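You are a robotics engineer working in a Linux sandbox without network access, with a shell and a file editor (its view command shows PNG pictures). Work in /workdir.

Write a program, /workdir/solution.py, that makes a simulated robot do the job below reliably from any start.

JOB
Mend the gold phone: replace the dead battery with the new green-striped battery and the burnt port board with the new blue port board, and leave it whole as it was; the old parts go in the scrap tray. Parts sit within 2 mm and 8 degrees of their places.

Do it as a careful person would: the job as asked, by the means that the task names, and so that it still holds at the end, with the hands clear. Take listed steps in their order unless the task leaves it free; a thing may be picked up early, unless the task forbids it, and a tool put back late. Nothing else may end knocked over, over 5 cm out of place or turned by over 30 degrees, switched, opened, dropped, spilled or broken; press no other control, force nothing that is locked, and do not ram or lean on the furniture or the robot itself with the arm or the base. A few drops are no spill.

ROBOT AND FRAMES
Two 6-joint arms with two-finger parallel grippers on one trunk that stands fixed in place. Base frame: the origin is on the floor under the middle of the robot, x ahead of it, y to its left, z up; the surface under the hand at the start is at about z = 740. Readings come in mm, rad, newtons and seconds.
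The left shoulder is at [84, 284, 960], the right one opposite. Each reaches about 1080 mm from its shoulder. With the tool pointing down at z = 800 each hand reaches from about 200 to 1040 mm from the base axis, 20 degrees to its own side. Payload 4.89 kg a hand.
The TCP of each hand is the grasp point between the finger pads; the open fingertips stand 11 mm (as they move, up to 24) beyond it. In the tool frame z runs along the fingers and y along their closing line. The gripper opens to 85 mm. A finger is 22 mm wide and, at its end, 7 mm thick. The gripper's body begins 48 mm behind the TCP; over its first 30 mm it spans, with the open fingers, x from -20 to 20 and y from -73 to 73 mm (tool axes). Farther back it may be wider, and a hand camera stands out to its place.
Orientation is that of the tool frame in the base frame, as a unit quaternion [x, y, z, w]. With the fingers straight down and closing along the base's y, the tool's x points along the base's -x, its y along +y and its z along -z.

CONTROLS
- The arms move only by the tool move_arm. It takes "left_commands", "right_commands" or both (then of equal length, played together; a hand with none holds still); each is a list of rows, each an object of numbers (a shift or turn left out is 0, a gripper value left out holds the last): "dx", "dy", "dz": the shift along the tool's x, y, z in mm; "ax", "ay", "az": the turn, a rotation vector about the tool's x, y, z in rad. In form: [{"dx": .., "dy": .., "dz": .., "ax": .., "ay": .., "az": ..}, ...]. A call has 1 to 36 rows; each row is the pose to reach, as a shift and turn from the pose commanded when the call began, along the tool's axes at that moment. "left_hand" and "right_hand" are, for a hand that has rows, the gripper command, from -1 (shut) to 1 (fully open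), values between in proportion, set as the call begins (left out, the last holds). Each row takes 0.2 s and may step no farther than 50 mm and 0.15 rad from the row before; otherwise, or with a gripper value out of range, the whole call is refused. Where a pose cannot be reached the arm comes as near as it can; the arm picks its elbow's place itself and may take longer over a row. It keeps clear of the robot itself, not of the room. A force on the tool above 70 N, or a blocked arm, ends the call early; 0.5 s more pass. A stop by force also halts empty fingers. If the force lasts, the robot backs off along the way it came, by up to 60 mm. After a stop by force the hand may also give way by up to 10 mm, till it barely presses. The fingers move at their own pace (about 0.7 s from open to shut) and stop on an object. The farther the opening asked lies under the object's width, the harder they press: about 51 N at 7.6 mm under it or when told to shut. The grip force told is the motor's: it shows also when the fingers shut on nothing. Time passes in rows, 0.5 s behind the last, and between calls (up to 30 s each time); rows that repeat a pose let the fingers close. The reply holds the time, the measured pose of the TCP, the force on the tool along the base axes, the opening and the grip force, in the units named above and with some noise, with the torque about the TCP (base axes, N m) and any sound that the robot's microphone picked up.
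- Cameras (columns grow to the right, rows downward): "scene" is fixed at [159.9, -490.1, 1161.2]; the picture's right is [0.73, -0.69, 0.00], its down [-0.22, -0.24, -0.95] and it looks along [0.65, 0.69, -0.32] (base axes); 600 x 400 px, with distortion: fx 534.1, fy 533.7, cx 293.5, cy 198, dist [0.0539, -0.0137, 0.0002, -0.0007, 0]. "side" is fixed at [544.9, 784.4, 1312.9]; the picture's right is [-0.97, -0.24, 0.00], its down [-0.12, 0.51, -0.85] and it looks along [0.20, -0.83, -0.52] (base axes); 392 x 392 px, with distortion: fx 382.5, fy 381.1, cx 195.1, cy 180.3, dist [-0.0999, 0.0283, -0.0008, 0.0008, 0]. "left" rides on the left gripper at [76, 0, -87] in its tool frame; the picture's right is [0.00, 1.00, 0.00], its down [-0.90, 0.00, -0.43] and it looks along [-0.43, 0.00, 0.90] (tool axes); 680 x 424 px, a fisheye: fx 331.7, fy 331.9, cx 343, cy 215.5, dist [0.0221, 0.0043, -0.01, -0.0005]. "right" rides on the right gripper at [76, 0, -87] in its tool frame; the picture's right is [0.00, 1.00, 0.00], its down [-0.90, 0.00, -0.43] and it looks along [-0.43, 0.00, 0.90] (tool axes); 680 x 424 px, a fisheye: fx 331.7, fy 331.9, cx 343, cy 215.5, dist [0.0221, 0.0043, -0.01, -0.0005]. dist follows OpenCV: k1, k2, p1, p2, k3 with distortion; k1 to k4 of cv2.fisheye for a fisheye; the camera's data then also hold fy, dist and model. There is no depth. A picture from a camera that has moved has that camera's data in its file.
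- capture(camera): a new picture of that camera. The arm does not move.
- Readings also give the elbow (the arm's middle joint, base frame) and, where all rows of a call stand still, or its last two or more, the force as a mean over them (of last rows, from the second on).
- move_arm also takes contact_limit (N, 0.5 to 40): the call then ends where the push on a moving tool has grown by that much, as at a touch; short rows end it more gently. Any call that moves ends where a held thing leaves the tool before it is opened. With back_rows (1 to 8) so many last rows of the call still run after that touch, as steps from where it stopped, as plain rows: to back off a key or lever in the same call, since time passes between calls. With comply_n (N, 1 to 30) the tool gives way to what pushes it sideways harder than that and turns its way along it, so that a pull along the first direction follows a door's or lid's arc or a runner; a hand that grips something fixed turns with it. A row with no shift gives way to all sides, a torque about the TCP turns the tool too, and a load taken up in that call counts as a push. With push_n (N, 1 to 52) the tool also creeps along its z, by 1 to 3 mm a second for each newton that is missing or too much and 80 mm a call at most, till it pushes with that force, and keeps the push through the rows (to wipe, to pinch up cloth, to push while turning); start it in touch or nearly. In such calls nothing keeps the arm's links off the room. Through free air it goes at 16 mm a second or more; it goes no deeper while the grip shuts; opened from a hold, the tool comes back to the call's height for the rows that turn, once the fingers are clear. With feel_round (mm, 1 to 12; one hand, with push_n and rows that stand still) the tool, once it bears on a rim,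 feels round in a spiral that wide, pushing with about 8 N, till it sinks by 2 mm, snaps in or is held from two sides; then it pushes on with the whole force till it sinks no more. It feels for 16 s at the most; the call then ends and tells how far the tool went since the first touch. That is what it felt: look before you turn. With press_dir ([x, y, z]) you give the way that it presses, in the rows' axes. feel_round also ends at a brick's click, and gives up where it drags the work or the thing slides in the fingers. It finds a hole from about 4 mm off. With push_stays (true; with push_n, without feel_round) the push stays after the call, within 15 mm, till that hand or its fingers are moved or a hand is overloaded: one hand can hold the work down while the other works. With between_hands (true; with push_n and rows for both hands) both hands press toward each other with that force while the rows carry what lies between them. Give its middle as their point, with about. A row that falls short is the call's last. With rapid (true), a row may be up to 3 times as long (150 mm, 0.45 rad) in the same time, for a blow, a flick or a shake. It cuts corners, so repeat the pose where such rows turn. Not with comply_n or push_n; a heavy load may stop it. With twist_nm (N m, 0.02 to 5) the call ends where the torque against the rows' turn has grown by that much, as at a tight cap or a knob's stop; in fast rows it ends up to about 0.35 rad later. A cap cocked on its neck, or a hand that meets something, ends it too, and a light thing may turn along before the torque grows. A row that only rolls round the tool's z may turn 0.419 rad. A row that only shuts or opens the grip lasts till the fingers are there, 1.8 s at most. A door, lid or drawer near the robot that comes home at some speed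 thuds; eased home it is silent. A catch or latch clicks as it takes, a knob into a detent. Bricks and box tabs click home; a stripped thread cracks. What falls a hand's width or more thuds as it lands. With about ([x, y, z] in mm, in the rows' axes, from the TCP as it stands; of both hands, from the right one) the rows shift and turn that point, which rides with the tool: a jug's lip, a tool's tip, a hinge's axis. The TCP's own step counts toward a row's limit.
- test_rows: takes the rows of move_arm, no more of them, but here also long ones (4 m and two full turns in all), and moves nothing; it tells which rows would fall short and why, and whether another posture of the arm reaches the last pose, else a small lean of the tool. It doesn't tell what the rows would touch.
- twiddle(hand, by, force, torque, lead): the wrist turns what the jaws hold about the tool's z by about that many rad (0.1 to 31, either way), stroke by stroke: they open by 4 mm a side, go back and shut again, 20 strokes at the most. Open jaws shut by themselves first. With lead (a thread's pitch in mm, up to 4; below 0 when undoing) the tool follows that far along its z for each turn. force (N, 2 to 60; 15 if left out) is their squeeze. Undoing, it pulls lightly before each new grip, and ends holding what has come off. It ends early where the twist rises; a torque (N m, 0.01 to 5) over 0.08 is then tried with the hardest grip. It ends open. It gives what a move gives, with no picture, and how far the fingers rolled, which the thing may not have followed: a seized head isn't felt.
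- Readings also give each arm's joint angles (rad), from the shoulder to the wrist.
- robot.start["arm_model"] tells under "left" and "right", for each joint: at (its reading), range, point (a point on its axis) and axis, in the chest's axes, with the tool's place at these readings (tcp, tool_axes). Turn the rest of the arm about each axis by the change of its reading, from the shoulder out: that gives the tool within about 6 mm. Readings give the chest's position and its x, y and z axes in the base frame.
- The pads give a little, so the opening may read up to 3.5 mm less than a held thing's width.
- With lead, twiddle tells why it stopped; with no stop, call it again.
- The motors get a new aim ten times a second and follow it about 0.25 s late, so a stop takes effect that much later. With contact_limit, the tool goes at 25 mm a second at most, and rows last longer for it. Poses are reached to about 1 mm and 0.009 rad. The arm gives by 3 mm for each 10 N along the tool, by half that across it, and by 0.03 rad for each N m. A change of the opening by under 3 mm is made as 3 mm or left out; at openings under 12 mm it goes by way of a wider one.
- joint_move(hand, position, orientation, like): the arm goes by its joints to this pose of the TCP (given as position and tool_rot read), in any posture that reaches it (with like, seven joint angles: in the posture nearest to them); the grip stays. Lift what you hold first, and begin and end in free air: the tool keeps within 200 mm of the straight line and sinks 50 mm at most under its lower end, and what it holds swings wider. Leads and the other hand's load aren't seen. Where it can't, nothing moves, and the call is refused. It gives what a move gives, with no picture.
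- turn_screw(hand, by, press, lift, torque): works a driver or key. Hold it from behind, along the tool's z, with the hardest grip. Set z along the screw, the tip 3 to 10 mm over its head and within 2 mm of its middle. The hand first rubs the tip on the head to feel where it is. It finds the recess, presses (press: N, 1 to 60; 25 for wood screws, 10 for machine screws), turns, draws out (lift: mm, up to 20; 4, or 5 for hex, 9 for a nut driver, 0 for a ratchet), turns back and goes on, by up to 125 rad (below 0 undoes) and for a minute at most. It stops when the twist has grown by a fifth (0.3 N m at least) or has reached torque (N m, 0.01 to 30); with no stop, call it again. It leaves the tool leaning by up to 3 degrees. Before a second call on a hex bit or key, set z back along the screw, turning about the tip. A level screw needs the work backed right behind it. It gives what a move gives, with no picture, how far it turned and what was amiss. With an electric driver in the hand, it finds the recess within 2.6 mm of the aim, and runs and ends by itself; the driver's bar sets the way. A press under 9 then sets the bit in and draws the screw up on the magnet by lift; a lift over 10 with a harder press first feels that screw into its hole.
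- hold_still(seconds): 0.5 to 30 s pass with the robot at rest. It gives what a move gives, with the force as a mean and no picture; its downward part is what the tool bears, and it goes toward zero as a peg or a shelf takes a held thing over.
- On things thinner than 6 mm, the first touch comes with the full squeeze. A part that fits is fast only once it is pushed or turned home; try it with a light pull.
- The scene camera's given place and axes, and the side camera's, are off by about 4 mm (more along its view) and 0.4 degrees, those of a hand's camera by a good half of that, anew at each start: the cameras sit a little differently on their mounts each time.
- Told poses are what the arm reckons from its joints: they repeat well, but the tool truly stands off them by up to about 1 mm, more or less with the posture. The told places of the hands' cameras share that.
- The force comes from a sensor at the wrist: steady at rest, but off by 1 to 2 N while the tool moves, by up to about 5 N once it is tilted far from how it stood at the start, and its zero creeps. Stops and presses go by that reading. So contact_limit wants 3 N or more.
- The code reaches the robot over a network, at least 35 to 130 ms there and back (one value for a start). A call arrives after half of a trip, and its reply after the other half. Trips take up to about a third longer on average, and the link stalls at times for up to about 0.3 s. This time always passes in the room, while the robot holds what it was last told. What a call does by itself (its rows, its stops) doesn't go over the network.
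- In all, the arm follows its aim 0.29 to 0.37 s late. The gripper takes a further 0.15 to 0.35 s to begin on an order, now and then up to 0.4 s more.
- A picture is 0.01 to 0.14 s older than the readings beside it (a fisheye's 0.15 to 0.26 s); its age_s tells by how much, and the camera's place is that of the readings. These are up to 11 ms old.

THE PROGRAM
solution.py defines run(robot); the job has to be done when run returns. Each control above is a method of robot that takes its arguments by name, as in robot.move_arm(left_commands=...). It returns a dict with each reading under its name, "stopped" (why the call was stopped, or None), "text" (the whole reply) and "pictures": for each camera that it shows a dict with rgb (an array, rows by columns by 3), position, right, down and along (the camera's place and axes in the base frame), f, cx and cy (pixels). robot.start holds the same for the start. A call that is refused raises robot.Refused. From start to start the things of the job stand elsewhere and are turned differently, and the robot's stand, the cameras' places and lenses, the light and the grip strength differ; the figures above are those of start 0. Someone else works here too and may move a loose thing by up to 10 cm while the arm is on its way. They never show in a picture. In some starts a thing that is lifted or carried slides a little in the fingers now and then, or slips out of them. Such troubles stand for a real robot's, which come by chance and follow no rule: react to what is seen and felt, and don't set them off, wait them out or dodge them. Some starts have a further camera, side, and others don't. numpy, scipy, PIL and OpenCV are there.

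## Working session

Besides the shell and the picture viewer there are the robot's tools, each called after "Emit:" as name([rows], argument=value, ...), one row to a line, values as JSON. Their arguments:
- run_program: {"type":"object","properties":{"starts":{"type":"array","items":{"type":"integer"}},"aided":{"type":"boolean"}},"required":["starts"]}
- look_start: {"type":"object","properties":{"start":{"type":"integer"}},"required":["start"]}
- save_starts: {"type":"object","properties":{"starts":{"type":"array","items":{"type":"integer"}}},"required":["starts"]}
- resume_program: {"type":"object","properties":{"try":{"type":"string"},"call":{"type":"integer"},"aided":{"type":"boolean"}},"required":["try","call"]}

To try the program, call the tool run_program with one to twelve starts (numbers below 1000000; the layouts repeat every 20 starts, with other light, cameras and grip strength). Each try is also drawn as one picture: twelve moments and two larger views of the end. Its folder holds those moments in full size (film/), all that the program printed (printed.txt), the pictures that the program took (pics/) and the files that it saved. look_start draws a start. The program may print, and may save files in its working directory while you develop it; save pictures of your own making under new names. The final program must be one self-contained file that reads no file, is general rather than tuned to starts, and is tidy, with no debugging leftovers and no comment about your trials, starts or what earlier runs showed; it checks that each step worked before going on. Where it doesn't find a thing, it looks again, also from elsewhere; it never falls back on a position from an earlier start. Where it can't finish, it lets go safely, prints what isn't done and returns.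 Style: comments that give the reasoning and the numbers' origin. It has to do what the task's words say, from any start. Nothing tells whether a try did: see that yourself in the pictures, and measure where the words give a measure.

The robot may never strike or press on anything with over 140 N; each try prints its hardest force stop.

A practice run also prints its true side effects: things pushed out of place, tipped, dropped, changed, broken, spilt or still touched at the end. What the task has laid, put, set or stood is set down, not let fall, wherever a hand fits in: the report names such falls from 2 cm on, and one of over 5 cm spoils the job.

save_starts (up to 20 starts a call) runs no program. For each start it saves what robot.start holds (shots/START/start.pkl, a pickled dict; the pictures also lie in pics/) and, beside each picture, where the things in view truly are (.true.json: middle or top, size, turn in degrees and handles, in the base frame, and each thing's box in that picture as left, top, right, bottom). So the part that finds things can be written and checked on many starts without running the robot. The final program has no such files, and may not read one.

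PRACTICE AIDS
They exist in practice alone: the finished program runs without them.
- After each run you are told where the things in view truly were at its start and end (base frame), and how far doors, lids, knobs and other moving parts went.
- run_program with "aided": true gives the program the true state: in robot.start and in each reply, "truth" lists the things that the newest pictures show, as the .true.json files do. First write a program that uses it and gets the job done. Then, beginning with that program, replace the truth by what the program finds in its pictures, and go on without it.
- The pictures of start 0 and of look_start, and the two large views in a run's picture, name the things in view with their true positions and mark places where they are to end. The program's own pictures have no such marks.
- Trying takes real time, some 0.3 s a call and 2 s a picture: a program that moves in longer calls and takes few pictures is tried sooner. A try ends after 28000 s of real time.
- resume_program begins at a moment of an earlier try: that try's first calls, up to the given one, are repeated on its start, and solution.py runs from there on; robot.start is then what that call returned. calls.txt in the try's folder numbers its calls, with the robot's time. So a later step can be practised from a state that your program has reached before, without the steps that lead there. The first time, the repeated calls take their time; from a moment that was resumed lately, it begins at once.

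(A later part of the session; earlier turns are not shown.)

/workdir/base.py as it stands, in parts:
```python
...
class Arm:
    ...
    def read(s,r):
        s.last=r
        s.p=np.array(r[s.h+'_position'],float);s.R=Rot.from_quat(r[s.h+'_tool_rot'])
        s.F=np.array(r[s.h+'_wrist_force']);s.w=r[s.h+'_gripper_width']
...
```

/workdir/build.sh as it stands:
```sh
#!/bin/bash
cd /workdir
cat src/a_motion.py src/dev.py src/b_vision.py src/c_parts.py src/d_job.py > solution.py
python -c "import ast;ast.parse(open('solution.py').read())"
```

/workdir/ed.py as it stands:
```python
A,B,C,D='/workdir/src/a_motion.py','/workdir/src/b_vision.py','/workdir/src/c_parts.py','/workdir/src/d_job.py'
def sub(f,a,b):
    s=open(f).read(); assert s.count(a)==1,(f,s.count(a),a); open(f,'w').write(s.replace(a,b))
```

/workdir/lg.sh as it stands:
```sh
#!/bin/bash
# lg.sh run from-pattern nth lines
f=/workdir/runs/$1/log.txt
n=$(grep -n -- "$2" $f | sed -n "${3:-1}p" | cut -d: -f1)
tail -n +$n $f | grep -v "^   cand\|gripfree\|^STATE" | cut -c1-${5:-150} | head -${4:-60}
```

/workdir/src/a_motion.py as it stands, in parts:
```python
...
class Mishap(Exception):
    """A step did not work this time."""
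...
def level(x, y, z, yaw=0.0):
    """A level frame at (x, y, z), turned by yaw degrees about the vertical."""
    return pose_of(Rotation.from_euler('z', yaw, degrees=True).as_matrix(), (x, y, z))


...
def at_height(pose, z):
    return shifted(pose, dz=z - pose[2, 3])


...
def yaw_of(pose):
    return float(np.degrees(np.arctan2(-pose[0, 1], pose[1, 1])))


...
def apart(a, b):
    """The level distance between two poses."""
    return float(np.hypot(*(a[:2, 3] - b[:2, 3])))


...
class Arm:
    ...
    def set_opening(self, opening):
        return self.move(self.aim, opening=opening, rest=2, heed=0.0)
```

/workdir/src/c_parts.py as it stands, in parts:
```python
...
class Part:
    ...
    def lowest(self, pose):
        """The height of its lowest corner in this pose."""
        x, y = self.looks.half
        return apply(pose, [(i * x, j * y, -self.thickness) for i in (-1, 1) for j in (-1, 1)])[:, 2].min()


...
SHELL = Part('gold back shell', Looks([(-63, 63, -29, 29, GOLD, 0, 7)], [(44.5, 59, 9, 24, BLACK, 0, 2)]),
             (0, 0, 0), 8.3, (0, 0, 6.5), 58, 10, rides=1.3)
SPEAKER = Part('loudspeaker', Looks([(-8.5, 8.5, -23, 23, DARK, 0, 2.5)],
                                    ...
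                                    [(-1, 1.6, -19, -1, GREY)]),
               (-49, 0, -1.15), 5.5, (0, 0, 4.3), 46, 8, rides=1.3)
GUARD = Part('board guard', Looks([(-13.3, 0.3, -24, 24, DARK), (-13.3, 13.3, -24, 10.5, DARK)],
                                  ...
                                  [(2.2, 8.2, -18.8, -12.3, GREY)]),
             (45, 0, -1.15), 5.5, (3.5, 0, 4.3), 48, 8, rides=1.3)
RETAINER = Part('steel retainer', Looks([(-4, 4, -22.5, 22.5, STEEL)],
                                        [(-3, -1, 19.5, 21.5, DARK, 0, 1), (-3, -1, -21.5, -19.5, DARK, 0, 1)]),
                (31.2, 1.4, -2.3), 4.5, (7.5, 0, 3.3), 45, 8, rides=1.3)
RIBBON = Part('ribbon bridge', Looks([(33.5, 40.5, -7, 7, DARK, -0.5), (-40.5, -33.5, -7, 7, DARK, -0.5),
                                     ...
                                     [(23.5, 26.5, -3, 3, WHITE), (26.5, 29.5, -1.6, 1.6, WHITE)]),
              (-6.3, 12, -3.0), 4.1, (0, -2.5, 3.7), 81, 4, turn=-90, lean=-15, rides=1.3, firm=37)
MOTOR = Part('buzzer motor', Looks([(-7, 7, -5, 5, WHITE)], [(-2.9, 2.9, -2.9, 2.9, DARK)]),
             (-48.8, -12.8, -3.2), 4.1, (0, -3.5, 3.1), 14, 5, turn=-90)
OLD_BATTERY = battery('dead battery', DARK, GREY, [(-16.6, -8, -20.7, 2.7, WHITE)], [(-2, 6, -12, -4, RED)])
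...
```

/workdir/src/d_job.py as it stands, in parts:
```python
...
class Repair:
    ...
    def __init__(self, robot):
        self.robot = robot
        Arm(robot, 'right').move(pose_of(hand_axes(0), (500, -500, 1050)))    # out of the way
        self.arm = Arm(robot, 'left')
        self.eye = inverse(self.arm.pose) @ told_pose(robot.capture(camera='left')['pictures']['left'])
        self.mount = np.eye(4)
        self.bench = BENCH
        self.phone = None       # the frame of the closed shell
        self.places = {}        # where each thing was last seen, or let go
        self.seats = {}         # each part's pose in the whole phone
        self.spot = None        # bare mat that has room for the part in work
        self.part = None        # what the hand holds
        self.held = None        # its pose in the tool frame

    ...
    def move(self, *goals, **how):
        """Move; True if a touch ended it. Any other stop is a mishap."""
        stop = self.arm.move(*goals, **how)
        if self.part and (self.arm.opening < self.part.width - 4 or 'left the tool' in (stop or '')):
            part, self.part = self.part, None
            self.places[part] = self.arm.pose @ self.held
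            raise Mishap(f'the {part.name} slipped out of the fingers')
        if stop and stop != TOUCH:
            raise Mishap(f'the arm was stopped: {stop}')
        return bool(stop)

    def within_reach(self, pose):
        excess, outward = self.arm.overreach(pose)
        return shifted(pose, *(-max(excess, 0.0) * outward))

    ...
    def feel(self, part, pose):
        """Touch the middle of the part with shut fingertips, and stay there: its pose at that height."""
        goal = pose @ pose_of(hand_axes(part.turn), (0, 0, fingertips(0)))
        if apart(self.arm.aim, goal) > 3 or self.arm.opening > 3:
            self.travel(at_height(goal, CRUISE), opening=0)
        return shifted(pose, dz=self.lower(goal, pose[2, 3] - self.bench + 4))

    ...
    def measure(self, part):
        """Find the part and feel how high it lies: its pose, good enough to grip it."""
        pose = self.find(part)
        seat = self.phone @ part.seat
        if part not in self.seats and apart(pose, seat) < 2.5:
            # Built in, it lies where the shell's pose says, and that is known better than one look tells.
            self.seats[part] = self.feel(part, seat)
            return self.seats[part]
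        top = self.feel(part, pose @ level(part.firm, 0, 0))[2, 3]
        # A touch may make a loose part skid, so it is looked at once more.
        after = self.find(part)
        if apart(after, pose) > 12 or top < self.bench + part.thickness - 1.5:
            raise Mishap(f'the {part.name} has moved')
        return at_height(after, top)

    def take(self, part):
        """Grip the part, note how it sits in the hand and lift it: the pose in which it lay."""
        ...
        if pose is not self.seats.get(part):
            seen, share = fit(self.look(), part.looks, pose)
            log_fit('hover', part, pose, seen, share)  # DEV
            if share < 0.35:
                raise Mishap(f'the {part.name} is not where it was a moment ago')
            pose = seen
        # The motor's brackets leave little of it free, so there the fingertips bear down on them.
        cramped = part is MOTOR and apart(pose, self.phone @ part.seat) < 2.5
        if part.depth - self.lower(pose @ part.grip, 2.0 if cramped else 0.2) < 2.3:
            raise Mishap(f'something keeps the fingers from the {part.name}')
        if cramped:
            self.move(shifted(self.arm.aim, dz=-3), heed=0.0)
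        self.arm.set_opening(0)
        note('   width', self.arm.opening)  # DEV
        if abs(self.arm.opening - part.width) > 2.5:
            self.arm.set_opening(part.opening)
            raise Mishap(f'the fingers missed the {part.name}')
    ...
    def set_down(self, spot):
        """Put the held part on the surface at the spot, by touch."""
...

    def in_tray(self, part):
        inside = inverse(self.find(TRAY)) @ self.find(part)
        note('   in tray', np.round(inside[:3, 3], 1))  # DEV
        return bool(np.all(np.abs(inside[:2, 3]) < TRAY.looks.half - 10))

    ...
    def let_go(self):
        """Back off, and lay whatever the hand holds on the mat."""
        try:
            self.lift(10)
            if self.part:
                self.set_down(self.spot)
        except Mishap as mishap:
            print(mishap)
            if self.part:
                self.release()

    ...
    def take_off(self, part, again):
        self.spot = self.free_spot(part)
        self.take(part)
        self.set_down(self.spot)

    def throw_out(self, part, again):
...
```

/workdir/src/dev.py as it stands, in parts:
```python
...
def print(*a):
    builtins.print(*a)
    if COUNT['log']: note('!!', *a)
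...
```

```bash
cd /workdir && python - <<'EOF'
from ed import *
sub(D,'''            part, self.part = self.part, None
            self.places[part] = self.arm.pose @ self.held
            raise Mishap(f'the {part.name} slipped out of the fingers')
''','''            raise Mishap(f'the {self.part_with().name} slipped out of the fingers')
''')
sub(D,'''    def within_reach(self, pose):''','''    def part_with(self):
        """Note that the held part has left the hand; it will lie flat under where it was."""
        part, self.part = self.part, None
        pose = self.arm.pose @ self.held
        self.places[part] = level(*pose[:2, 3], part.lowest(pose) + part.thickness, yaw_of(pose))
        return part

    def within_reach(self, pose):''')
sub(D,'''        part, self.part = self.part, None
        self.places[part] = self.arm.pose @ self.held
        self.arm.set_opening(part.opening)
''','''        self.arm.set_opening(self.part_with().opening)
''')
sub(D,'''        top = self.feel(part, pose @ level(part.firm, 0, 0))[2, 3]
''','''        laid = self.laid.pop(part, None)
        if laid is not None and apart(pose, laid) < 5:
            return at_height(pose, self.bench + part.thickness)
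        top = self.feel(part, pose @ level(part.firm, 0, 0))[2, 3]
''')
sub(D,'''        self.spot = None        #''','''        self.laid = {}          # where each part was laid on the mat
        self.spot = None        #''')
sub(D,"2.0 if cramped else 0.2)","2.0 if cramped else 0.5)")
sub(D,'''    def in_tray(self, part):''','''    def lay_aside(self):
        part = self.part
        self.set_down(self.spot)
        self.laid[part] = self.spot

    def in_tray(self, part):''')
s=open(D).read()
s=s.replace('''            if self.part:
                self.set_down(self.spot)
''','''            if self.part:
                self.lay_aside()
''').replace('''        self.take(part)
        self.set_down(self.spot)
''','''        self.take(part)
        self.lay_aside()
''').replace('''            self.set_down(self.spot)
            self.take(part)
''','''            self.lay_aside()
            self.take(part)
''')
open(D,'w').write(s)
sub(C,"(0, 0, 0), 8.3,","(0, 0, 0), 8.15,")
sub(C,"(-49, 0, -1.15), 5.5,","(-49, 0, -1.15), 5.3,")
sub(C,"(45, 0, -1.15), 5.5,","(45, 0, -1.15), 5.3,")
sub(C,"(31.2, 1.4, -2.3), 4.5,","(31.2, 1.4, -2.3), 4.4,")
sub(C,"(-6.3, 12, -3.0), 4.1,","(-6.3, 12, -3.0), 3.7,")
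sub(C,"(-48.8, -12.8, -3.2), 4.1,","(-48.8, -12.8, -3.2), 3.8,")
EOF
./build.sh; grep -c set_down src/d_job.py
echo; for t in carried placed hover; do echo $t; grep -h "FIT $t" runs/030_start*/log.txt | awk -F'|' '{n=$2; a[n]=a[n] "\n   " $3} END{for(k in a) print k, a[k]}' | tr -d '[]' | python -c "
import sys,numpy as np
name=None;d={}
for l in sys.stdin:
    if l.startswith('    '): d[name].append([float(x) for x in l.split()])
    elif l.strip(): name=l.strip();d[name]=[]
for k,v in d.items():
    v=np.array(v);print('  %-24s'%k,len(v),'mean',np.round(v.mean(0),2),'sd',np.round(v.std(0),2),'max',np.round(abs(v[:,:4]).max(0),2),'minshare',v[:,4].min())
"; done; grep -h proud runs/030_start*/log.txt | sed "s/\[.*//" | awk '{n=$2" "$3; a[n]=a[n]" "$NF} END{for(k in a) print k, a[k]}'
```

```text
3

carried
  gold back shell          7 mean [-0.01  0.    0.    0.    0.9 ] sd [0.03 0.   0.   0.   0.02] max [0.07 0.   0.   0.  ] minshare 0.85
  loudspeaker              7 mean [-0.02  0.    0.    0.    0.84] sd [0.02 0.   0.   0.   0.1 ] max [0.06 0.   0.   0.  ] minshare 0.69
  blue port board          7 mean [0.   0.19 0.   0.   0.5 ] sd [0.   0.11 0.   0.   0.08] max [0.   0.33 0.   0.  ] minshare 0.38
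  buzzer motor             7 mean [0.   0.02 0.   0.   0.9 ] sd [0.   0.06 0.   0.   0.07] max [0.   0.12 0.   0.  ] minshare 0.81
  board guard              7 mean [0.11 0.   0.   0.   0.75] sd [0.16 0.   0.   0.   0.06] max [0.36 0.   0.   0.  ] minshare 0.66
  steel retainer           7 mean [0.01 0.   0.   0.   0.93] sd [0.04 0.   0.   0.   0.03] max [0.07 0.   0.   0.  ] minshare 0.89
  ribbon bridge            7 mean [0.   0.1  0.   0.   0.88] sd [0.   0.05 0.   0.   0.04] max [0.  0.2 0.  0. ] minshare 0.8
  green-striped battery    7 mean [0.02 0.   0.   0.   0.72] sd [0.02 0.   0.   0.   0.1 ] max [0.05 0.   0.   0.  ] minshare 0.6
placed
  gold back shell          7 mean [ 0.06 -0.17  1.03 -0.03  1.  ] sd [0.27 0.22 0.06 0.13 0.  ] max [0.56 0.48 1.14 0.19] minshare 1.0
  loudspeaker              7 mean [0.28 0.   1.73 0.17 1.  ] sd [0.22 0.23 0.22 0.71 0.  ] max [0.73 0.44 2.08 1.79] minshare 1.0
  blue port board          7 mean [0.08 0.12 0.42 0.08 1.  ] sd [0.29 0.26 0.13 0.3  0.  ] max [0.44 0.59 0.56 0.54] minshare 1.0
  buzzer motor             7 mean [ 0.03  0.08  2.82 -0.01  1.  ] sd [0.21 0.35 0.79 0.19 0.  ] max [0.3  0.6  3.86 0.32] minshare 1.0
  board guard              7 mean [-0.07 -0.1   1.29  0.01  1.  ] sd [0.28 0.21 0.45 0.25 0.  ] max [0.5  0.33 1.81 0.35] minshare 1.0
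  steel retainer           7 mean [-0.16 -0.09  1.94  0.01  1.  ] sd [0.27 0.18 0.4  0.28 0.  ] max [0.56 0.3  2.64 0.56] minshare 1.0
  ribbon bridge            7 mean [-0.16  0.11  1.19 -0.19  1.  ] sd [0.23 0.21 0.26 0.12 0.  ] max [0.49 0.38 1.54 0.39] minshare 1.0
  green-striped battery    7 mean [ 0.22 -0.34 -1.52  0.08  1.  ] sd [0.26 0.28 0.48 0.29 0.  ] max [0.67 0.72 2.36 0.59] minshare 1.0
hover
  gold back shell          7 mean [-0.23  0.18  0.   -0.    0.92] sd [0.26 0.21 0.   0.07 0.03] max [0.77 0.53 0.   0.11] minshare 0.87
  loudspeaker              7 mean [0.05 0.4  0.   0.24 0.95] sd [0.23 0.17 0.   0.26 0.04] max [0.36 0.6  0.   0.54] minshare 0.89
  blue port board          7 mean [-0.04  0.15  0.   -0.11  0.77] sd [0.24 0.24 0.   0.36 0.06] max [0.38 0.65 0.   0.48] minshare 0.66
  buzzer motor             9 mean [ 0.03 -0.01  0.   -0.02  0.99] sd [0.12 0.42 0.   0.34 0.02] max [0.19 0.91 0.   0.85] minshare 0.93
  board guard              7 mean [0.02 0.16 0.   0.18 0.88] sd [0.13 0.15 0.   0.25 0.03] max [0.19 0.36 0.   0.5 ] minshare 0.83
  steel retainer           7 mean [ 0.13  0.15  0.   -0.05  0.99] sd [0.3  0.22 0.   0.32 0.02] max [0.52 0.5  0.   0.62] minshare 0.95
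  ribbon bridge            7 mean [-0.09 -0.43  0.    0.11  0.89] sd [0.09 0.16 0.   0.16 0.05] max [0.24 0.68 0.   0.39] minshare 0.78
  green-striped battery    7 mean [-0.24  0.    0.   -0.1   0.83] sd [0.13 0.22 0.   0.13 0.09] max [0.49 0.42 0.   0.32] minshare 0.7
loudspeaker 0.1  0.1 0.1 0.1
green-striped battery  -0.1 -0.1 0.1 0.0 0.1 0.0 0.1
loudspeaker 1.0  1.0 1.0
board guard  1.2 -0.1 1.3 0.1 1.4 0.0 1.0 0.1 1.0 -0.3 1.0 0.1 1.0 0.0
loudspeaker 1.1  1.1 1.1
loudspeaker 0.8  0.8
loudspeaker 0.9  0.9
loudspeaker 1.4  1.4
blue port  0.1 0.1 0.1 0.2 -0.1 -0.1 -0.1
gold back  1.2 0.0 1.2 -0.2 1.2 -0.2 1.4 0.0 0.9 -0.2 1.1 -0.1 1.2 -0.1
buzzer motor  0.0 0.2 0.1 -0.2 0.2 0.0 0.1
loudspeaker -0.1  -0.1
ribbon bridge  1.2 -0.2 1.3 0.1 0.6 0.2 1.2 -0.2 1.4 0.0 1.1 -0.3 1.0 0.0
loudspeaker -0.2  -0.2 -0.2 -0.2
steel retainer  1.3 0.2 1.2 0.1 1.2 0.2 1.3 -0.2 1.3 0.2 0.9 0.0 1.0 -0.1
```

Emit:
run_program(starts=[14,18,19,0,2,3,6,7])

```text
start 14: the program ran to its end; ended at 932 s after 538 calls; force stops 0; side effects: none; picture: runs/032_start14/film.png
truly, at the start (base frame, mm): green-striped battery middle [611.0, 28.0, 755.0], turned -65.0 degrees; blue port board middle [646.0, -59.0, 755.0], turned -65.0 degrees; phone mid frame middle [739.0, 147.0, 765.0], turned -90.0 degrees; gold back shell middle [739.0, 147.0, 767.0], turned -90.0 degrees; scrap top [906.0, -50.0, 744.0], turned -94.0 degrees; ribbed rest middle [759.0, 347.0, 745.0], turned -90.0 degrees; spares rest middle [627.0, -18.0, 746.0], turned -65.0 degrees; yellow sim card middle [681.0, 575.0, 753.0], turned -90.0 degrees; coin motor middle [754.0, 567.0, 755.0], turned -90.0 degrees; white torch module middle [754.0, 619.0, 755.0], turned -90.0 degrees; steel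 board shield middle [831.0, 575.0, 755.0], turned -90.0 degrees; ringer speaker middle [681.0, 647.0, 755.0], turned -90.0 degrees; new display middle [572.0, -382.0, 753.0], turned 180.0 degrees; leaflet middle [1017.0, 254.0, 873.0], turned -90.0 degrees; display rest middle [622.0, -382.0, 746.0], turned -90.0 degrees; rubber press pad middle [677.0, -382.0, 757.0], turned -90.0 degrees
truly, at the end (base frame, mm): green-striped battery middle [737.0, 147.0, 765.0], turned -90.0 degrees; blue port board middle [690.0, 147.0, 766.0], turned -90.0 degrees; phone mid frame middle [739.0, 147.0, 765.0], turned -90.0 degrees; gold back shell middle [739.0, 147.0, 767.0], turned -90.0 degrees; dead battery middle [908.0, -65.0, 746.0], turned -92.0 degrees; burnt port board middle [904.0, -5.0, 746.0], turned -4.0 degrees; scrap top [906.0, -50.0, 744.0], turned -94.0 degrees; spares rest middle [627.0, -18.0, 746.0], turned -65.0 degrees; ribbed rest middle [759.0, 347.0, 745.0], turned -90.0 degrees; new display middle [572.0, -382.0, 753.0], turned 180.0 degrees; leaflet middle [1017.0, 254.0, 873.0], turned -90.0 degrees; red frame middle [637.0, -617.0, 756.0], turned 180.0 degrees; display rest middle [622.0, -382.0, 746.0], turned -90.0 degrees; scrap tray middle [906.0, -50.0, 752.0], turned -94.0 degrees; rubber press pad middle [677.0, -382.0, 757.0], turned -90.0 degrees; drip tray middle [807.0, -427.0, 749.0], turned -90.0 degrees
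The phone is mended.

start 18: the program ran to its end; ended at 971 s after 542 calls; force stops 0; side effects: none; picture: runs/032_start18/film.png
truly, at the start (base frame, mm): green-striped battery middle [598.0, 77.0, 755.0], turned -87.0 degrees; blue port board middle [598.0, -17.0, 755.0], turned -87.0 degrees; phone mid frame middle [739.0, 147.0, 765.0], turned -90.0 degrees; gold back shell middle [739.0, 147.0, 767.0], turned -90.0 degrees; scrap top [815.0, -84.0, 744.0], turned -56.0 degrees; yellow sim card middle [681.0, 575.0, 753.0], turned -90.0 degrees; ribbed rest middle [759.0, 347.0, 745.0], turned -90.0 degrees; coin motor middle [754.0, 567.0, 755.0], turned -90.0 degrees; ringer speaker middle [681.0, 647.0, 755.0], turned -90.0 degrees; white torch module middle [754.0, 619.0, 755.0], turned -90.0 degrees; spares rest middle [596.0, 28.0, 746.0], turned -87.0 degrees; steel board shield middle [831.0, 575.0, 755.0], turned -90.0 degrees; module rest middle [759.0, 647.0, 746.0], turned -90.0 degrees; square camera middle [754.0, 672.0, 755.0], turned -90.0 degrees; scrap tray middle [815.0, -84.0, 752.0], turned -56.0 degrees; green menu pad middle [681.0, 722.0, 755.0], turned -90.0 degrees
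truly, at the end (base frame, mm): green-striped battery middle [737.0, 147.0, 765.0], turned -90.0 degrees; blue port board middle [690.0, 147.0, 766.0], turned -90.0 degrees; phone mid frame middle [739.0, 147.0, 765.0], turned -90.0 degrees; gold back shell middle [739.0, 147.0, 767.0], turned -90.0 degrees; dead battery middle [822.0, -96.0, 746.0], turned -56.0 degrees; burnt port board middle [784.0, -47.0, 746.0], turned 34.0 degrees; scrap top [815.0, -84.0, 744.0], turned -56.0 degrees; spares rest middle [596.0, 28.0, 746.0], turned -87.0 degrees; ribbed rest middle [759.0, 347.0, 745.0], turned -90.0 degrees; new display middle [572.0, -382.0, 753.0], turned 180.0 degrees; leaflet middle [1020.0, 242.0, 873.0], turned -87.0 degrees; scrap tray middle [815.0, -84.0, 752.0], turned -56.0 degrees; red frame middle [637.0, -617.0, 756.0], turned 180.0 degrees; display rest middle [622.0, -382.0, 746.0], turned -90.0 degrees; rubber press pad middle [677.0, -382.0, 757.0], turned -90.0 degrees; drip tray middle [807.0, -427.0, 749.0], turned -90.0 degrees
The phone is mended.

start 19: the program ran to its end; ended at 962 s after 529 calls; force stops 0; side effects: none; picture: runs/032_start19/film.png
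truly, at the start (base frame, mm): green-striped battery middle [614.0, -3.0, 755.0], turned -123.0 degrees; blue port board middle [560.0, -80.0, 755.0], turned -123.0 degrees; phone mid frame middle [739.0, 147.0, 765.0], turned -90.0 degrees; gold back shell middle [739.0, 147.0, 767.0], turned -90.0 degrees; scrap top [781.0, -82.0, 744.0], turned -84.0 degrees; yellow sim card middle [681.0, 575.0, 753.0], turned -90.0 degrees; spares rest middle [584.0, -42.0, 746.0], turned -123.0 degrees; ribbed rest middle [759.0, 347.0, 745.0], turned -90.0 degrees; coin motor middle [754.0, 567.0, 755.0], turned -90.0 degrees; new display middle [572.0, -382.0, 753.0], turned 180.0 degrees; display rest middle [622.0, -382.0, 746.0], turned -90.0 degrees; rubber press pad middle [677.0, -382.0, 757.0], turned -90.0 degrees; ringer speaker middle [681.0, 647.0, 755.0], turned -90.0 degrees; white torch module middle [754.0, 619.0, 755.0], turned -90.0 degrees; steel board shield middle [831.0, 575.0, 755.0], turned -90.0 degrees; scrap tray middle [781.0, -82.0, 752.0], turned -84.0 degrees
truly, at the end (base frame, mm): green-striped battery middle [737.0, 147.0, 765.0], turned -90.0 degrees; blue port board middle [690.0, 147.0, 766.0], turned -90.0 degrees; phone mid frame middle [739.0, 147.0, 765.0], turned -90.0 degrees; gold back shell middle [739.0, 147.0, 767.0], turned -90.0 degrees; dead battery middle [782.0, -97.0, 746.0], turned -84.0 degrees; burnt port board middle [771.0, -37.0, 746.0], turned 6.0 degrees; scrap top [781.0, -82.0, 744.0], turned -84.0 degrees; leaflet middle [1004.0, 177.0, 873.0], turned -90.0 degrees; ribbed rest middle [759.0, 347.0, 745.0], turned -90.0 degrees; new display middle [572.0, -382.0, 753.0], turned 180.0 degrees; scrap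 tray middle [781.0, -82.0, 752.0], turned -84.0 degrees; spares rest middle [584.0, -42.0, 746.0], turned -123.0 degrees; red frame middle [637.0, -617.0, 756.0], turned 180.0 degrees; display rest middle [622.0, -382.0, 746.0], turned -90.0 degrees; rubber press pad middle [677.0, -382.0, 757.0], turned -90.0 degrees; drip tray middle [807.0, -427.0, 749.0], turned -90.0 degrees
The phone is mended.

start 0: the program ran to its end; ended at 926 s after 535 calls; force stops 0; side effects: none; picture: runs/032_start0/film.png
truly, at the start (base frame, mm): green-striped battery middle [670.0, 27.0, 755.0], turned -100.0 degrees; blue port board middle [650.0, -64.0, 755.0], turned -100.0 degrees; phone mid frame middle [739.0, 147.0, 765.0], turned -90.0 degrees; gold back shell middle [739.0, 147.0, 767.0], turned -90.0 degrees; scrap top [825.0, -62.0, 744.0], turned -112.0 degrees; rubber press pad middle [677.0, -382.0, 757.0], turned -90.0 degrees; ribbed rest middle [759.0, 347.0, 745.0], turned -90.0 degrees; new display middle [572.0, -382.0, 753.0], turned 180.0 degrees; display rest middle [622.0, -382.0, 746.0], turned -90.0 degrees; spares rest middle [658.0, -19.0, 746.0], turned -100.0 degrees; yellow sim card middle [681.0, 575.0, 753.0], turned -90.0 degrees; coin motor middle [754.0, 567.0, 755.0], turned -90.0 degrees; scrap tray middle [825.0, -62.0, 752.0], turned -112.0 degrees; white torch module middle [754.0, 619.0, 755.0], turned -90.0 degrees; steel board shield middle [831.0, 575.0, 755.0], turned -90.0 degrees; ringer speaker middle [681.0, 647.0, 755.0], turned -90.0 degrees
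truly, at the end (base frame, mm): green-striped battery middle [737.0, 147.0, 765.0], turned -90.0 degrees; blue port board middle [690.0, 147.0, 766.0], turned -90.0 degrees; phone mid frame middle [739.0, 147.0, 765.0], turned -90.0 degrees; gold back shell middle [739.0, 147.0, 767.0], turned -90.0 degrees; dead battery middle [819.0, -77.0, 746.0], turned -113.0 degrees; burnt port board middle [839.0, -21.0, 746.0], turned -24.0 degrees; scrap top [825.0, -62.0, 744.0], turned -112.0 degrees; spares rest middle [658.0, -19.0, 746.0], turned -100.0 degrees; ribbed rest middle [759.0, 347.0, 745.0], turned -90.0 degrees; new display middle [572.0, -382.0, 753.0], turned 180.0 degrees; leaflet middle [1032.0, 147.0, 873.0], turned -90.0 degrees; scrap tray middle [825.0, -62.0, 752.0], turned -112.0 degrees; red frame middle [637.0, -617.0, 756.0], turned 180.0 degrees; display rest middle [622.0, -382.0, 746.0], turned -90.0 degrees; rubber press pad middle [677.0, -382.0, 757.0], turned -90.0 degrees; drip tray middle [807.0, -427.0, 749.0], turned -90.0 degrees
The phone is mended.

start 2: the program ran to its end; ended at 875 s after 532 calls; force stops 0; side effects: none; picture: runs/032_start2/film.png
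truly, at the start (base frame, mm): green-striped battery middle [637.0, -14.0, 755.0], turned -106.0 degrees; blue port board middle [607.0, -102.0, 755.0], turned -106.0 degrees; phone mid frame middle [739.0, 147.0, 765.0], turned -90.0 degrees; gold back shell middle [739.0, 147.0, 767.0], turned -90.0 degrees; scrap top [819.0, -62.0, 744.0], turned -101.0 degrees; spares rest middle [619.0, -59.0, 746.0], turned -106.0 degrees; scrap tray middle [819.0, -62.0, 752.0], turned -101.0 degrees; new display middle [572.0, -382.0, 753.0], turned 180.0 degrees; rubber press pad middle [677.0, -382.0, 757.0], turned -90.0 degrees; display rest middle [622.0, -382.0, 746.0], turned -90.0 degrees; ribbed rest middle [759.0, 347.0, 745.0], turned -90.0 degrees; drip tray middle [807.0, -427.0, 749.0], turned -90.0 degrees
truly, at the end (base frame, mm): green-striped battery middle [737.0, 147.0, 765.0], turned -90.0 degrees; blue port board middle [690.0, 147.0, 766.0], turned -90.0 degrees; phone mid frame middle [739.0, 147.0, 765.0], turned -90.0 degrees; gold back shell middle [739.0, 147.0, 767.0], turned -90.0 degrees; dead battery middle [816.0, -75.0, 746.0], turned -102.0 degrees; burnt port board middle [825.0, -16.0, 746.0], turned -12.0 degrees; scrap top [819.0, -62.0, 744.0], turned -101.0 degrees; ribbed rest middle [759.0, 347.0, 745.0], turned -90.0 degrees; leaflet middle [1022.0, 95.0, 873.0], turned -92.0 degrees; new display middle [572.0, -382.0, 753.0], turned 180.0 degrees; scrap tray middle [819.0, -62.0, 752.0], turned -101.0 degrees; spares rest middle [619.0, -59.0, 746.0], turned -106.0 degrees; red frame middle [637.0, -617.0, 756.0], turned 180.0 degrees; display rest middle [622.0, -382.0, 746.0], turned -90.0 degrees; rubber press pad middle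 [677.0, -382.0, 757.0], turned -90.0 degrees; drip tray middle [807.0, -427.0, 749.0], turned -90.0 degrees
The phone is mended.

start 3: the program ran to its end; ended at 1877 s after 1117 calls; force stops 0; side effects: none; picture: runs/032_start3/film.png
truly, at the start (base frame, mm): green-striped battery middle [604.0, -14.0, 755.0], turned -71.0 degrees; blue port board middle [632.0, -103.0, 755.0], turned -71.0 degrees; phone mid frame middle [739.0, 147.0, 765.0], turned -90.0 degrees; gold back shell middle [739.0, 147.0, 767.0], turned -90.0 degrees; scrap top [821.0, -48.0, 744.0], turned -97.0 degrees; ribbed rest middle [759.0, 347.0, 745.0], turned -90.0 degrees; spares rest middle [617.0, -61.0, 746.0], turned -71.0 degrees; new display middle [572.0, -382.0, 753.0], turned -180.0 degrees; display rest middle [622.0, -382.0, 746.0], turned -90.0 degrees; rubber press pad middle [677.0, -382.0, 757.0], turned -90.0 degrees; yellow sim card middle [681.0, 575.0, 753.0], turned -90.0 degrees; coin motor middle [754.0, 567.0, 755.0], turned -90.0 degrees
truly, at the end (base frame, mm): green-striped battery middle [737.0, 147.0, 765.0], turned -90.0 degrees; blue port board middle [690.0, 147.0, 766.0], turned -90.0 degrees; steel buzzer motor middle [690.0, 135.0, 766.0], turned -90.0 degrees; phone mid frame middle [739.0, 147.0, 765.0], turned -90.0 degrees; orange ribbon bridge middle [720.0, 166.0, 770.0], turned 93.0 degrees; steel retainer middle [770.0, 148.0, 767.0], turned -90.0 degrees; black board guard middle [784.0, 147.0, 767.0], turned -90.0 degrees; loudspeaker unit middle [674.0, 145.0, 766.0], turned -62.0 degrees; gold back shell middle [542.0, 249.0, 744.0], turned -90.0 degrees; dead battery middle [818.0, -62.0,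 746.0], turned -97.0 degrees; burnt port board middle [822.0, -2.0, 746.0], turned -7.0 degrees; scrap top [821.0, -48.0, 744.0], turned -97.0 degrees; ribbed rest middle [759.0, 347.0, 745.0], turned -90.0 degrees; coin motor middle [754.0, 567.0, 755.0], turned -90.0 degrees; steel board shield middle [831.0, 575.0, 755.0], turned -90.0 degrees; yellow sim card middle [681.0, 575.0, 753.0], turned -90.0 degrees
the ribbon bridge slipped out of the fingers; trying again
the ribbon bridge lies askew; trying again
the ribbon bridge is not where it was a moment ago; trying again
the steel retainer stands 1.3 mm proud; trying again
the steel retainer stands 0.8 mm proud; trying again
the board guard slipped out of the fingers; trying again
the board guard slipped out of the fingers; trying again
the loudspeaker lies askew; trying again
the loudspeaker stands 3.8 mm proud; trying again
the loudspeaker stands 3.7 mm proud; trying again
the loudspeaker stands 3.3 mm proud; trying again
the loudspeaker stands 3.3 mm proud; trying again
Giving up: the loudspeaker is nowhere to be seen. Not done: fit the loudspeaker, fit the gold back shell

start 6: the program ran to its end; ended at 930 s after 530 calls; force stops 0; side effects: none; picture: runs/032_start6/film.png
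truly, at the start (base frame, mm): green-striped battery middle [680.0, -18.0, 755.0], turned -92.0 degrees; blue port board middle [673.0, -111.0, 755.0], turned -92.0 degrees; phone mid frame middle [739.0, 147.0, 765.0], turned -90.0 degrees; gold back shell middle [739.0, 147.0, 767.0], turned -90.0 degrees; scrap top [867.0, -56.0, 744.0], turned -92.0 degrees; spares rest middle [674.0, -66.0, 746.0], turned -92.0 degrees; new display middle [572.0, -382.0, 753.0], turned 180.0 degrees; display rest middle [622.0, -382.0, 746.0], turned -90.0 degrees; rubber press pad middle [677.0, -382.0, 757.0], turned -90.0 degrees; ribbed rest middle [759.0, 347.0, 745.0], turned -90.0 degrees; scrap tray middle [867.0, -56.0, 752.0], turned -92.0 degrees
truly, at the end (base frame, mm): green-striped battery middle [737.0, 146.0, 765.0], turned -90.0 degrees; blue port board middle [690.0, 147.0, 766.0], turned -90.0 degrees; phone mid frame middle [739.0, 147.0, 765.0], turned -90.0 degrees; gold back shell middle [739.0, 147.0, 767.0], turned -90.0 degrees; dead battery middle [867.0, -72.0, 746.0], turned -91.0 degrees; burnt port board middle [864.0, -10.0, 746.0], turned -5.0 degrees; scrap top [867.0, -56.0, 744.0], turned -92.0 degrees; ribbed rest middle [759.0, 347.0, 745.0], turned -90.0 degrees; new display middle [572.0, -382.0, 753.0], turned 180.0 degrees; spares rest middle [674.0, -66.0, 746.0], turned -92.0 degrees; scrap tray middle [867.0, -56.0, 752.0], turned -92.0 degrees; leaflet middle [1028.0, 250.0, 873.0], turned -90.0 degrees; red frame middle [637.0, -617.0, 756.0], turned 180.0 degrees; display rest middle [622.0, -382.0, 746.0], turned -90.0 degrees; rubber press pad middle [677.0, -382.0, 757.0], turned -90.0 degrees; drip tray middle [807.0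, -427.0, 749.0], turned -90.0 degrees
The phone is mended.

start 7: the program ran to its end; ended at 919 s after 550 calls; force stops 0; side effects: none; picture: runs/032_start7/film.png
truly, at the start (base frame, mm): green-striped battery middle [664.0, 11.0, 755.0], turned -112.0 degrees; blue port board middle [625.0, -74.0, 755.0], turned -112.0 degrees; phone mid frame middle [739.0, 147.0, 765.0], turned -90.0 degrees; gold back shell middle [739.0, 147.0, 767.0], turned -90.0 degrees; scrap top [822.0, -73.0, 744.0], turned -105.0 degrees; spares rest middle [642.0, -32.0, 746.0], turned -112.0 degrees; scrap tray middle [822.0, -73.0, 752.0], turned -105.0 degrees; rubber press pad middle [677.0, -382.0, 757.0], turned -90.0 degrees; display rest middle [622.0, -382.0, 746.0], turned -90.0 degrees; new display middle [572.0, -382.0, 753.0], turned 180.0 degrees; ribbed rest middle [759.0, 347.0, 745.0], turned -90.0 degrees; yellow sim card middle [681.0, 575.0, 753.0], turned -90.0 degrees; drip tray middle [807.0, -427.0, 749.0], turned -90.0 degrees; coin motor middle [754.0, 567.0, 755.0], turned -90.0 degrees; ringer speaker middle [681.0, 647.0, 755.0], turned -90.0 degrees; steel board shield middle [831.0, 575.0, 755.0], turned -90.0 degrees
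truly, at the end (base frame, mm): green-striped battery middle [737.0, 147.0, 765.0], turned -90.0 degrees; blue port board middle [690.0, 146.0, 766.0], turned -90.0 degrees; phone mid frame middle [739.0, 147.0, 765.0], turned -90.0 degrees; gold back shell middle [739.0, 147.0, 767.0], turned -90.0 degrees; dead battery middle [819.0, -86.0, 746.0], turned -104.0 degrees; burnt port board middle [830.0, -28.0, 746.0], turned -16.0 degrees; scrap top [822.0, -73.0, 744.0], turned -105.0 degrees; leaflet middle [1011.0, 155.0, 873.0], turned -91.0 degrees; spares rest middle [642.0, -32.0, 746.0], turned -112.0 degrees; ribbed rest middle [759.0, 347.0, 745.0], turned -90.0 degrees; new display middle [572.0, -382.0, 753.0], turned 180.0 degrees; scrap tray middle [822.0, -73.0, 752.0], turned -105.0 degrees; red frame middle [637.0, -617.0, 756.0], turned 180.0 degrees; display rest middle [622.0, -382.0, 746.0], turned -90.0 degrees; rubber press pad middle [677.0, -382.0, 757.0], turned -90.0 degrees; drip tray middle [807.0, -427.0, 749.0], turned -90.0 degrees
the board guard is not where it was a moment ago; trying again
The phone is mended.
```

```bash
cd /workdir && ./lg.sh 032_start3 'put_in ribbon' 1 175 165 | grep -v '^find'
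```

```text
===== put_in ribbon bridge
PIC 67 84.8 [600.7 295.4 932.4] 641.3
PIC 68 84.8 [518.2 284.6 797.8] 645.9
felt ribbon bridge [518.45 327.04 744.2 ] over table seat -24.6 over bench 3.7
PIC 69 84.8 [517.8 331.8 764.1] 648.6
   FIT hover | ribbon bridge | [-0.16 -0.53  0.  ] -0.15 0.88 | at [518.45, 327.04, 744.2, 0.19]
   lower [ 0.86 -0.13 -0.98] [ 0.03 -0.08 -0.04] [-0.5 -0.8  0.4]
   width 80.8
PIC 70 80.8 [519.1 331.2 755.4] 655.6
   FIT gripped | ribbon bridge | [ 0.   -0.01  0.  ] 0.0 0.97 | at [519.05, 326.51, 744.2, 0.24]
   held [0.25 0.   0.57]
   pulled [] [-0.5 -1.  -0.1] [-0.2 -0.1  8.4]
    mv 660.2 [733.7 163.8 791.7] -> [706.6, 184.8, 791.1] F [-0.6 -0.8 -0.2] w 15.2 {} stopped in row 10 (left hand): the held thing left the tool; the commanded pos
!! the ribbon bridge slipped out of the fingers; trying again
PIC 71 85.2 [601.8 297.3 932.2] 665.8
PIC 72 85.2 [708.6 138.2 797.7] 670.4
PIC 73 85.2 [665.2 186.6 797.5] 682.6
PIC 74 85.2 [696.  170.7 797.6] 692.4
   lower [-0.07 -0.57 -0.17] [ 0.   -0.16 -0.01] [-0.1 -0.1  1.2]
PIC 75 85.2 [694.4 170.8 797.3] 705.4
felt ribbon bridge [691.85 212.6  744.1 ] over table seat -24.7 over bench 3.6
PIC 76 85.2 [691.8 217.3 764.3] 708.0
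   FIT hover | ribbon bridge | [-0.11  1.04  0.  ] -0.05 0.48 | at [691.85, 212.6, 744.1, 2.83]
   lower [ 0.29 -0.25  0.22] [ 0.03  0.09 -0.32] [-0.4 -0.8  0.1]
   width 80.8
PIC 77 80.8 [691.9 218.1 755.9] 714.7
   FIT gripped | ribbon bridge | [0.   0.09 0.  ] -0.0 0.45 | at [692.07, 213.66, 744.1, 2.7]
   held [ 0.42 -0.01  1.22]
   pulled [] [-0.3 -0.9  0.1] [-0.2  0.1  8.5]
PIC 78 80.8 [733.9 163.2 792.6] 718.9
   FIT carried | ribbon bridge | [0.   0.03 0.  ] -0.0 0.43 | at [733.97, 158.87, 780.84, 0.13]
   lower [0.39 0.47 2.95] [-0.05 -0.18  0.07] [-0.7 -0.8  0.7]
   lower [0.29 0.17 2.85] [-0.05 -0.18  0.07] [-0.2 -0.9  0.7]
PIC 79 85.2 [734.4 118.  797. ] 738.3
   FIT placed | ribbon bridge | [ 1.62 -1.38 -1.46] 0.09 1 | at [733.66, 159.13, 768.9, 0.07]
!! the ribbon bridge lies askew; trying again
PIC 80 85.2 [600.7 296.4 932.8] 744.4
PIC 81 85.2 [735.5 116.  797.4] 749.0
   lower [ 0.21 -0.11  3.57] [ 0.08  0.08 -0.34] [ 0.1 -0.3  1.9]
PIC 82 85.2 [735.7 116.  797.3] 759.3
felt ribbon bridge [734.96 158.1  770.4 ] over table seat 1.6 over bench 29.9
PIC 83 85.2 [735.1 163.7 790.8] 762.1
   FIT hover | ribbon bridge | [0.99 0.54 0.  ] 0.25 0.51 | at [734.96, 158.1, 770.4, -0.52]
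   lower [ 0.07  1.06 -0.88] [0.02 0.25 0.22] [-0.1 -1.1  0.4]
   width 80.8
PIC 84 80.8 [736.1 164.5 780.6] 769.5
   FIT gripped | ribbon bridge | [-0.    0.06  0.  ] 0.0 0.42 | at [736.12, 158.62, 770.4, -0.03]
   held [-0.31 -0.   -0.57]
   pulled [] [-0.3 -1.  -0.2] [-0.  -0.   9.5]
   lower [ 0.19 -0.04  1.19] [0.03 0.18 0.45] [-0.3 -1.1  0.2]
PIC 85 85.2 [519.4 285.1 797.2] 786.4
felt ribbon bridge [518.97 326.   744.2 ] over table seat -24.6 over bench 3.7
PIC 86 85.2 [518.5 331.6 764.4] 789.1
   FIT hover | ribbon bridge | [0.02 0.12 0.  ] 0.24 0.34 | at [518.97, 326.0, 744.2, 0.33]
!! the ribbon bridge is not where it was a moment ago; trying again
PIC 87 85.2 [601.7 296.9 932.8] 794.8
PIC 88 85.2 [519.4 284.4 797.2] 799.3
   lower [-0.55 -0.29  0.37] [-0.4  -0.24  0.07] [ 0.  -0.4  1.3]
PIC 89 85.2 [519.3 284.5 797.2] 811.9
felt ribbon bridge [519.02 326.21 744.2 ] over table seat -24.6 over bench 3.7
PIC 90 85.2 [518.5 331.6 764.9] 814.6
   FIT hover | ribbon bridge | [-0.23 -0.37  0.  ] -0.06 0.38 | at [519.02, 326.21, 744.2, 0.36]
   lower [ 0.08 -0.56 -0.18] [-0.14  0.01  0.27] [-0.4 -1.2  0.3]
   width 80.8
PIC 91 80.8 [518.9 330.3 755.5] 822.1
   FIT gripped | ribbon bridge | [0.   0.43 0.  ] 0.0 0.1 | at [518.66, 325.85, 744.2, 0.25]
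   held [ 0.75 -0.    0.86]
   pulled [] [-0.3 -1.2  0.1] [-0.3  0.1  9.4]
PIC 92 80.8 [733.7 162.9 791.2] 827.5
   FIT carried | ribbon bridge | [0.  0.3 0. ] 0.0 0.23 | at [733.33, 159.03, 779.83, 0.23]
   lower [ 0.19 -0.6   3.89] [ 0.36 -0.04 -0.4 ] [-0.3 -1.   0.8]
   lower [-0.41 -0.1   3.99] [-0.05 -0.02  0.09] [-0.1 -0.9  0.7]
PIC 93 85.2 [733.4 117.  797.2] 847.0
   FIT placed | ribbon bridge | [ 1.19  0.2  -1.66] 0.14 1 | at [733.66, 159.13, 768.9, 0.07]
   lower [-0.01 -0.41 -0.3 ] [0.24 0.41 0.1 ] [ 0.2 -0.4  1.3]
   proud ribbon bridge -0.3 []
   press -0.7 [-2.6  0.6 13. ] []
   press -0.8 [-1.6  0.4 16.8] []
   press -1.0 [-3.3  0.9 22.7] []
   press -1.1 [-5.3  1.6 29.2] []
   press -1.0 [-7.6  2.1 35.9] []
   press -1.0 [-8.9  0.3 39.9] []
   press -1.0 [-11.3   1.   48. ] []
   press -1.0 [-13.1   1.5  54.2] []
   lower [ 0.29 -0.11 -0.2 ] [0.08 0.08 0.01] [ 0.5 -0.1  1.5]
   proud ribbon bridge -0.2 []
===== put_in steel retainer
PIC 94 85.2 [600.9 297.2 931.4] 878.8
PIC 95 85.2 [643.9 342.4 796.6] 881.6
felt steel retainer [602.49 342.12 744.9 ] over table seat -24.6 over bench 4.4
PIC 96 53.2 [609.9 342.4 771.3] 884.3
   FIT hover | steel retainer | [0.08 0.02 0.  ] 0.18 1.0 | at [602.49, 342.12, 744.9, 0.22]
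   lower [-0.03  0.03  0.11] [0.11 0.11 0.06] [-0.1 -0.5  0.8]
   width 44.8
PIC 97 44.8 [610.  342.2 763.1] 891.1
   FIT gripped | steel retainer | [-0.15  0.    0.  ] -0.0 1.0 | at [602.57, 342.49, 744.9, 0.52]
   held [ 0.13 -0.    0.2 ]
   pulled [] [-0.1  0.1  0.3] [-0.  -0.1  9.2]
PIC 98 44.8 [778.3 148.3 799.8] 896.2
   FIT carried | steel retainer | [-0.07  0.   -0.  ] -0.0 0.84 | at [770.6, 148.47, 781.25, 0.02]
   lower [ 0.15 -0.46  1.81] [ 0.34  0.34 -0.07] [ 0.2 -0.5  1.5]
PIC 99 85.2 [770.8 190.1 797.3] 908.7
   FIT placed | steel retainer | [-0.34  0.06  4.91] 0.67 1 | at [771.17, 148.57, 769.5, 0.07]
   lower [-0.42  0.05  1.6 ] [ 0.   -0.46 -0.41] [ 0.2 -0.3  1.6]
   proud steel retainer 1.6 []
   press 1.0 [-0.6  0.1 12.5] []
   press 0.8 [-1.2  0.3 16.5] []
   press 0.5 [-2.6  1.2 22.2] []
   press 0.2 [-4.4  1.9 28.3] []
   press 0.0 [-6.6  2.1 34.7] ['heard: snap']
   lower [0.28 0.55 1.3 ] [-0.    0.34  0.28] [ 0.6 -0.3  1.4]
   proud steel retainer 1.3 ['heard: snap', 'heard: pop']
!! the steel retainer stands 1.3 mm proud; trying again
PIC 100 85.2 [602.  297.1 931.8] 937.0
PIC 101 85.2 [770.6 190.1 796.9] 941.6
   lower [ 0.04 -0.42 -2.34] [0.13 0.45 0.06] [ 0.6 -0.4  1.7]
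PIC 102 85.2 [770.4 190.7 797. ] 957.9
felt steel retainer [770.7  148.93 770.9 ] over table seat 1.4 over bench 30.4
PIC 103 53.2 [778.3 148.7 798. ] 962.8
   FIT hover | steel retainer | [ 1.11 -0.25  0.  ] -2.53 0.8 | at [770.7, 148.93, 770.9, -4.11]
   lower [ 0.21  0.09 -0.49] [-0.22  0.24 -0.23] [ 0.3 -0.4  0.6]
   width 45.2
PIC 104 45.2 [779.6 148.3 789.7] 969.7
   FIT gripped | steel retainer | [0.57 0.   0.  ] 0.0 0.56 | at [771.88, 149.42, 770.9, -6.49]
   held [-0.25 -0.    0.96]
   pulled [] [ 0.2 -0.3  0.4] [-0.4 -0.6  8.3]
   lower [-0.55  0.33 -0.15] [ 0.23 -0.46  0.16] [-0.1 -0.2  1.5]
PIC 105 84.8 [644.  341.9 797.1] 986.6
felt steel retainer [601.59 342.87 744.9 ] over table seat -24.6 over bench 4.4
PIC 106 52.8 [609.3 343.  771.8] 989.4
   FIT hover | steel retainer | [-0.08  0.34  0.  ] 0.19 1.0 | at [601.59, 342.87, 744.9, 1.78]
   lower [-0.75 -0.35  0.11] [-0.    0.   -0.01] [ 0.1 -0.3  0.6]
   width 44.8
PIC 107 44.8 [608.4 343.  762.2] 996.3
   FIT gripped | steel retainer | [-0.02  0.    0.  ] -0.0 1.0 | at [601.49, 343.4, 744.9, 1.87]
   held [-0.61  0.   -0.97]
   pulled [] [0.2 0.  0.4] [-0.1 -0.5  9.9]
PIC 108 44.8 [777.6 148.4 798.2] 1001.3
   FIT carried | steel retainer | [0.06 0.   0.  ] -0.0 0.93 | at [770.6, 148.79, 781.4, 0.06]
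   lower [ 0.49 -0.26  1.18] [ 0.11  0.   -0.07] [ 0.4 -0.2  1.2]
PIC 109 84.8 [771.9 189.7 797.1] 1014.0
   FIT placed | steel retainer | [-0.5  -0.19  3.47] 0.25 1 | at [771.17, 148.57, 769.5, 0.07]
   lower [ 0.18 -0.05  1.3 ] [ 0.   -0.11  0.28] [-0.1  0.   2.6]
   proud steel retainer 1.3 []
   press 0.6 [-2.3  1.1 12.1] ['heard: snap']
   lower [-0.42 -0.15  0.8 ] [-0.    0.46  0.16] [ 0.7 -0.5  0.9]
   proud steel retainer 0.8 ['heard: snap']
!! the steel retainer stands 0.8 mm proud; trying again
PIC 110 85.2 [601.1 297.3 931.4] 1037.2
PIC 111 85.2 [770.6 190.3 796.7] 1041.8
   lower [-0.05 -0.44  0.57] [-0.23 -0.1   0.11] [-0.1 -0.3  2.5]
PIC 112 84.8 [770.9 190.5 796.6] 1056.9
felt steel retainer [770.95 148.99 770.7 ] over table seat 1.2 over bench 30.2
PIC 113 52.8 [778.  147.7 797.9] 1061.9
   FIT hover | steel retainer | [ 1.16 -0.36  0.  ] -2.31 0.82 | at [770.95, 148.99, 770.7, -7.53]
   lower [ 0.1   0.22 -0.79] [0.01 0.11 0.08] [ 0.4 -0.3  0.9]
   width 45.2
```

```bash
cd /workdir && ./lg.sh 032_start7 'put_in board guard' 1 16 165; grep -c . runs/032_start7/log.txt
```

```text
===== put_in board guard
PIC 79 85.3 [601.3 297.  931.9] 718.5
find board guard
PIC 80 85.3 [569.9 146.9 797.3] 721.6
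felt board guard [527.74 145.84 746.  ] over table seat -24.85 over bench 5.3
PIC 81 55.9 [531.2 146.1 772.9] 724.5
   FIT hover | board guard | [-0.    0.26  0.  ] 0.05 0.0 | at [527.74, 145.84, 746.0, 0.15]
!! the board guard is not where it was a moment ago; trying again
PIC 82 85.3 [601.4 296.4 932. ] 728.6
find board guard
PIC 83 85.3 [569.4 146.3 797.5] 731.8
PIC 84 85.3 [740.8 130.1 972.3] 738.1
PIC 85 85.3 [700.1  71.8 972.5] 745.2
PIC 86 85.3 [483.3 128.9 797.8] 752.4
   lower [-0.12 -0.02 -0.94] [ 0.23 -0.12 -0.19] [-0.4  0.4  0.7]
find board guard
478
```

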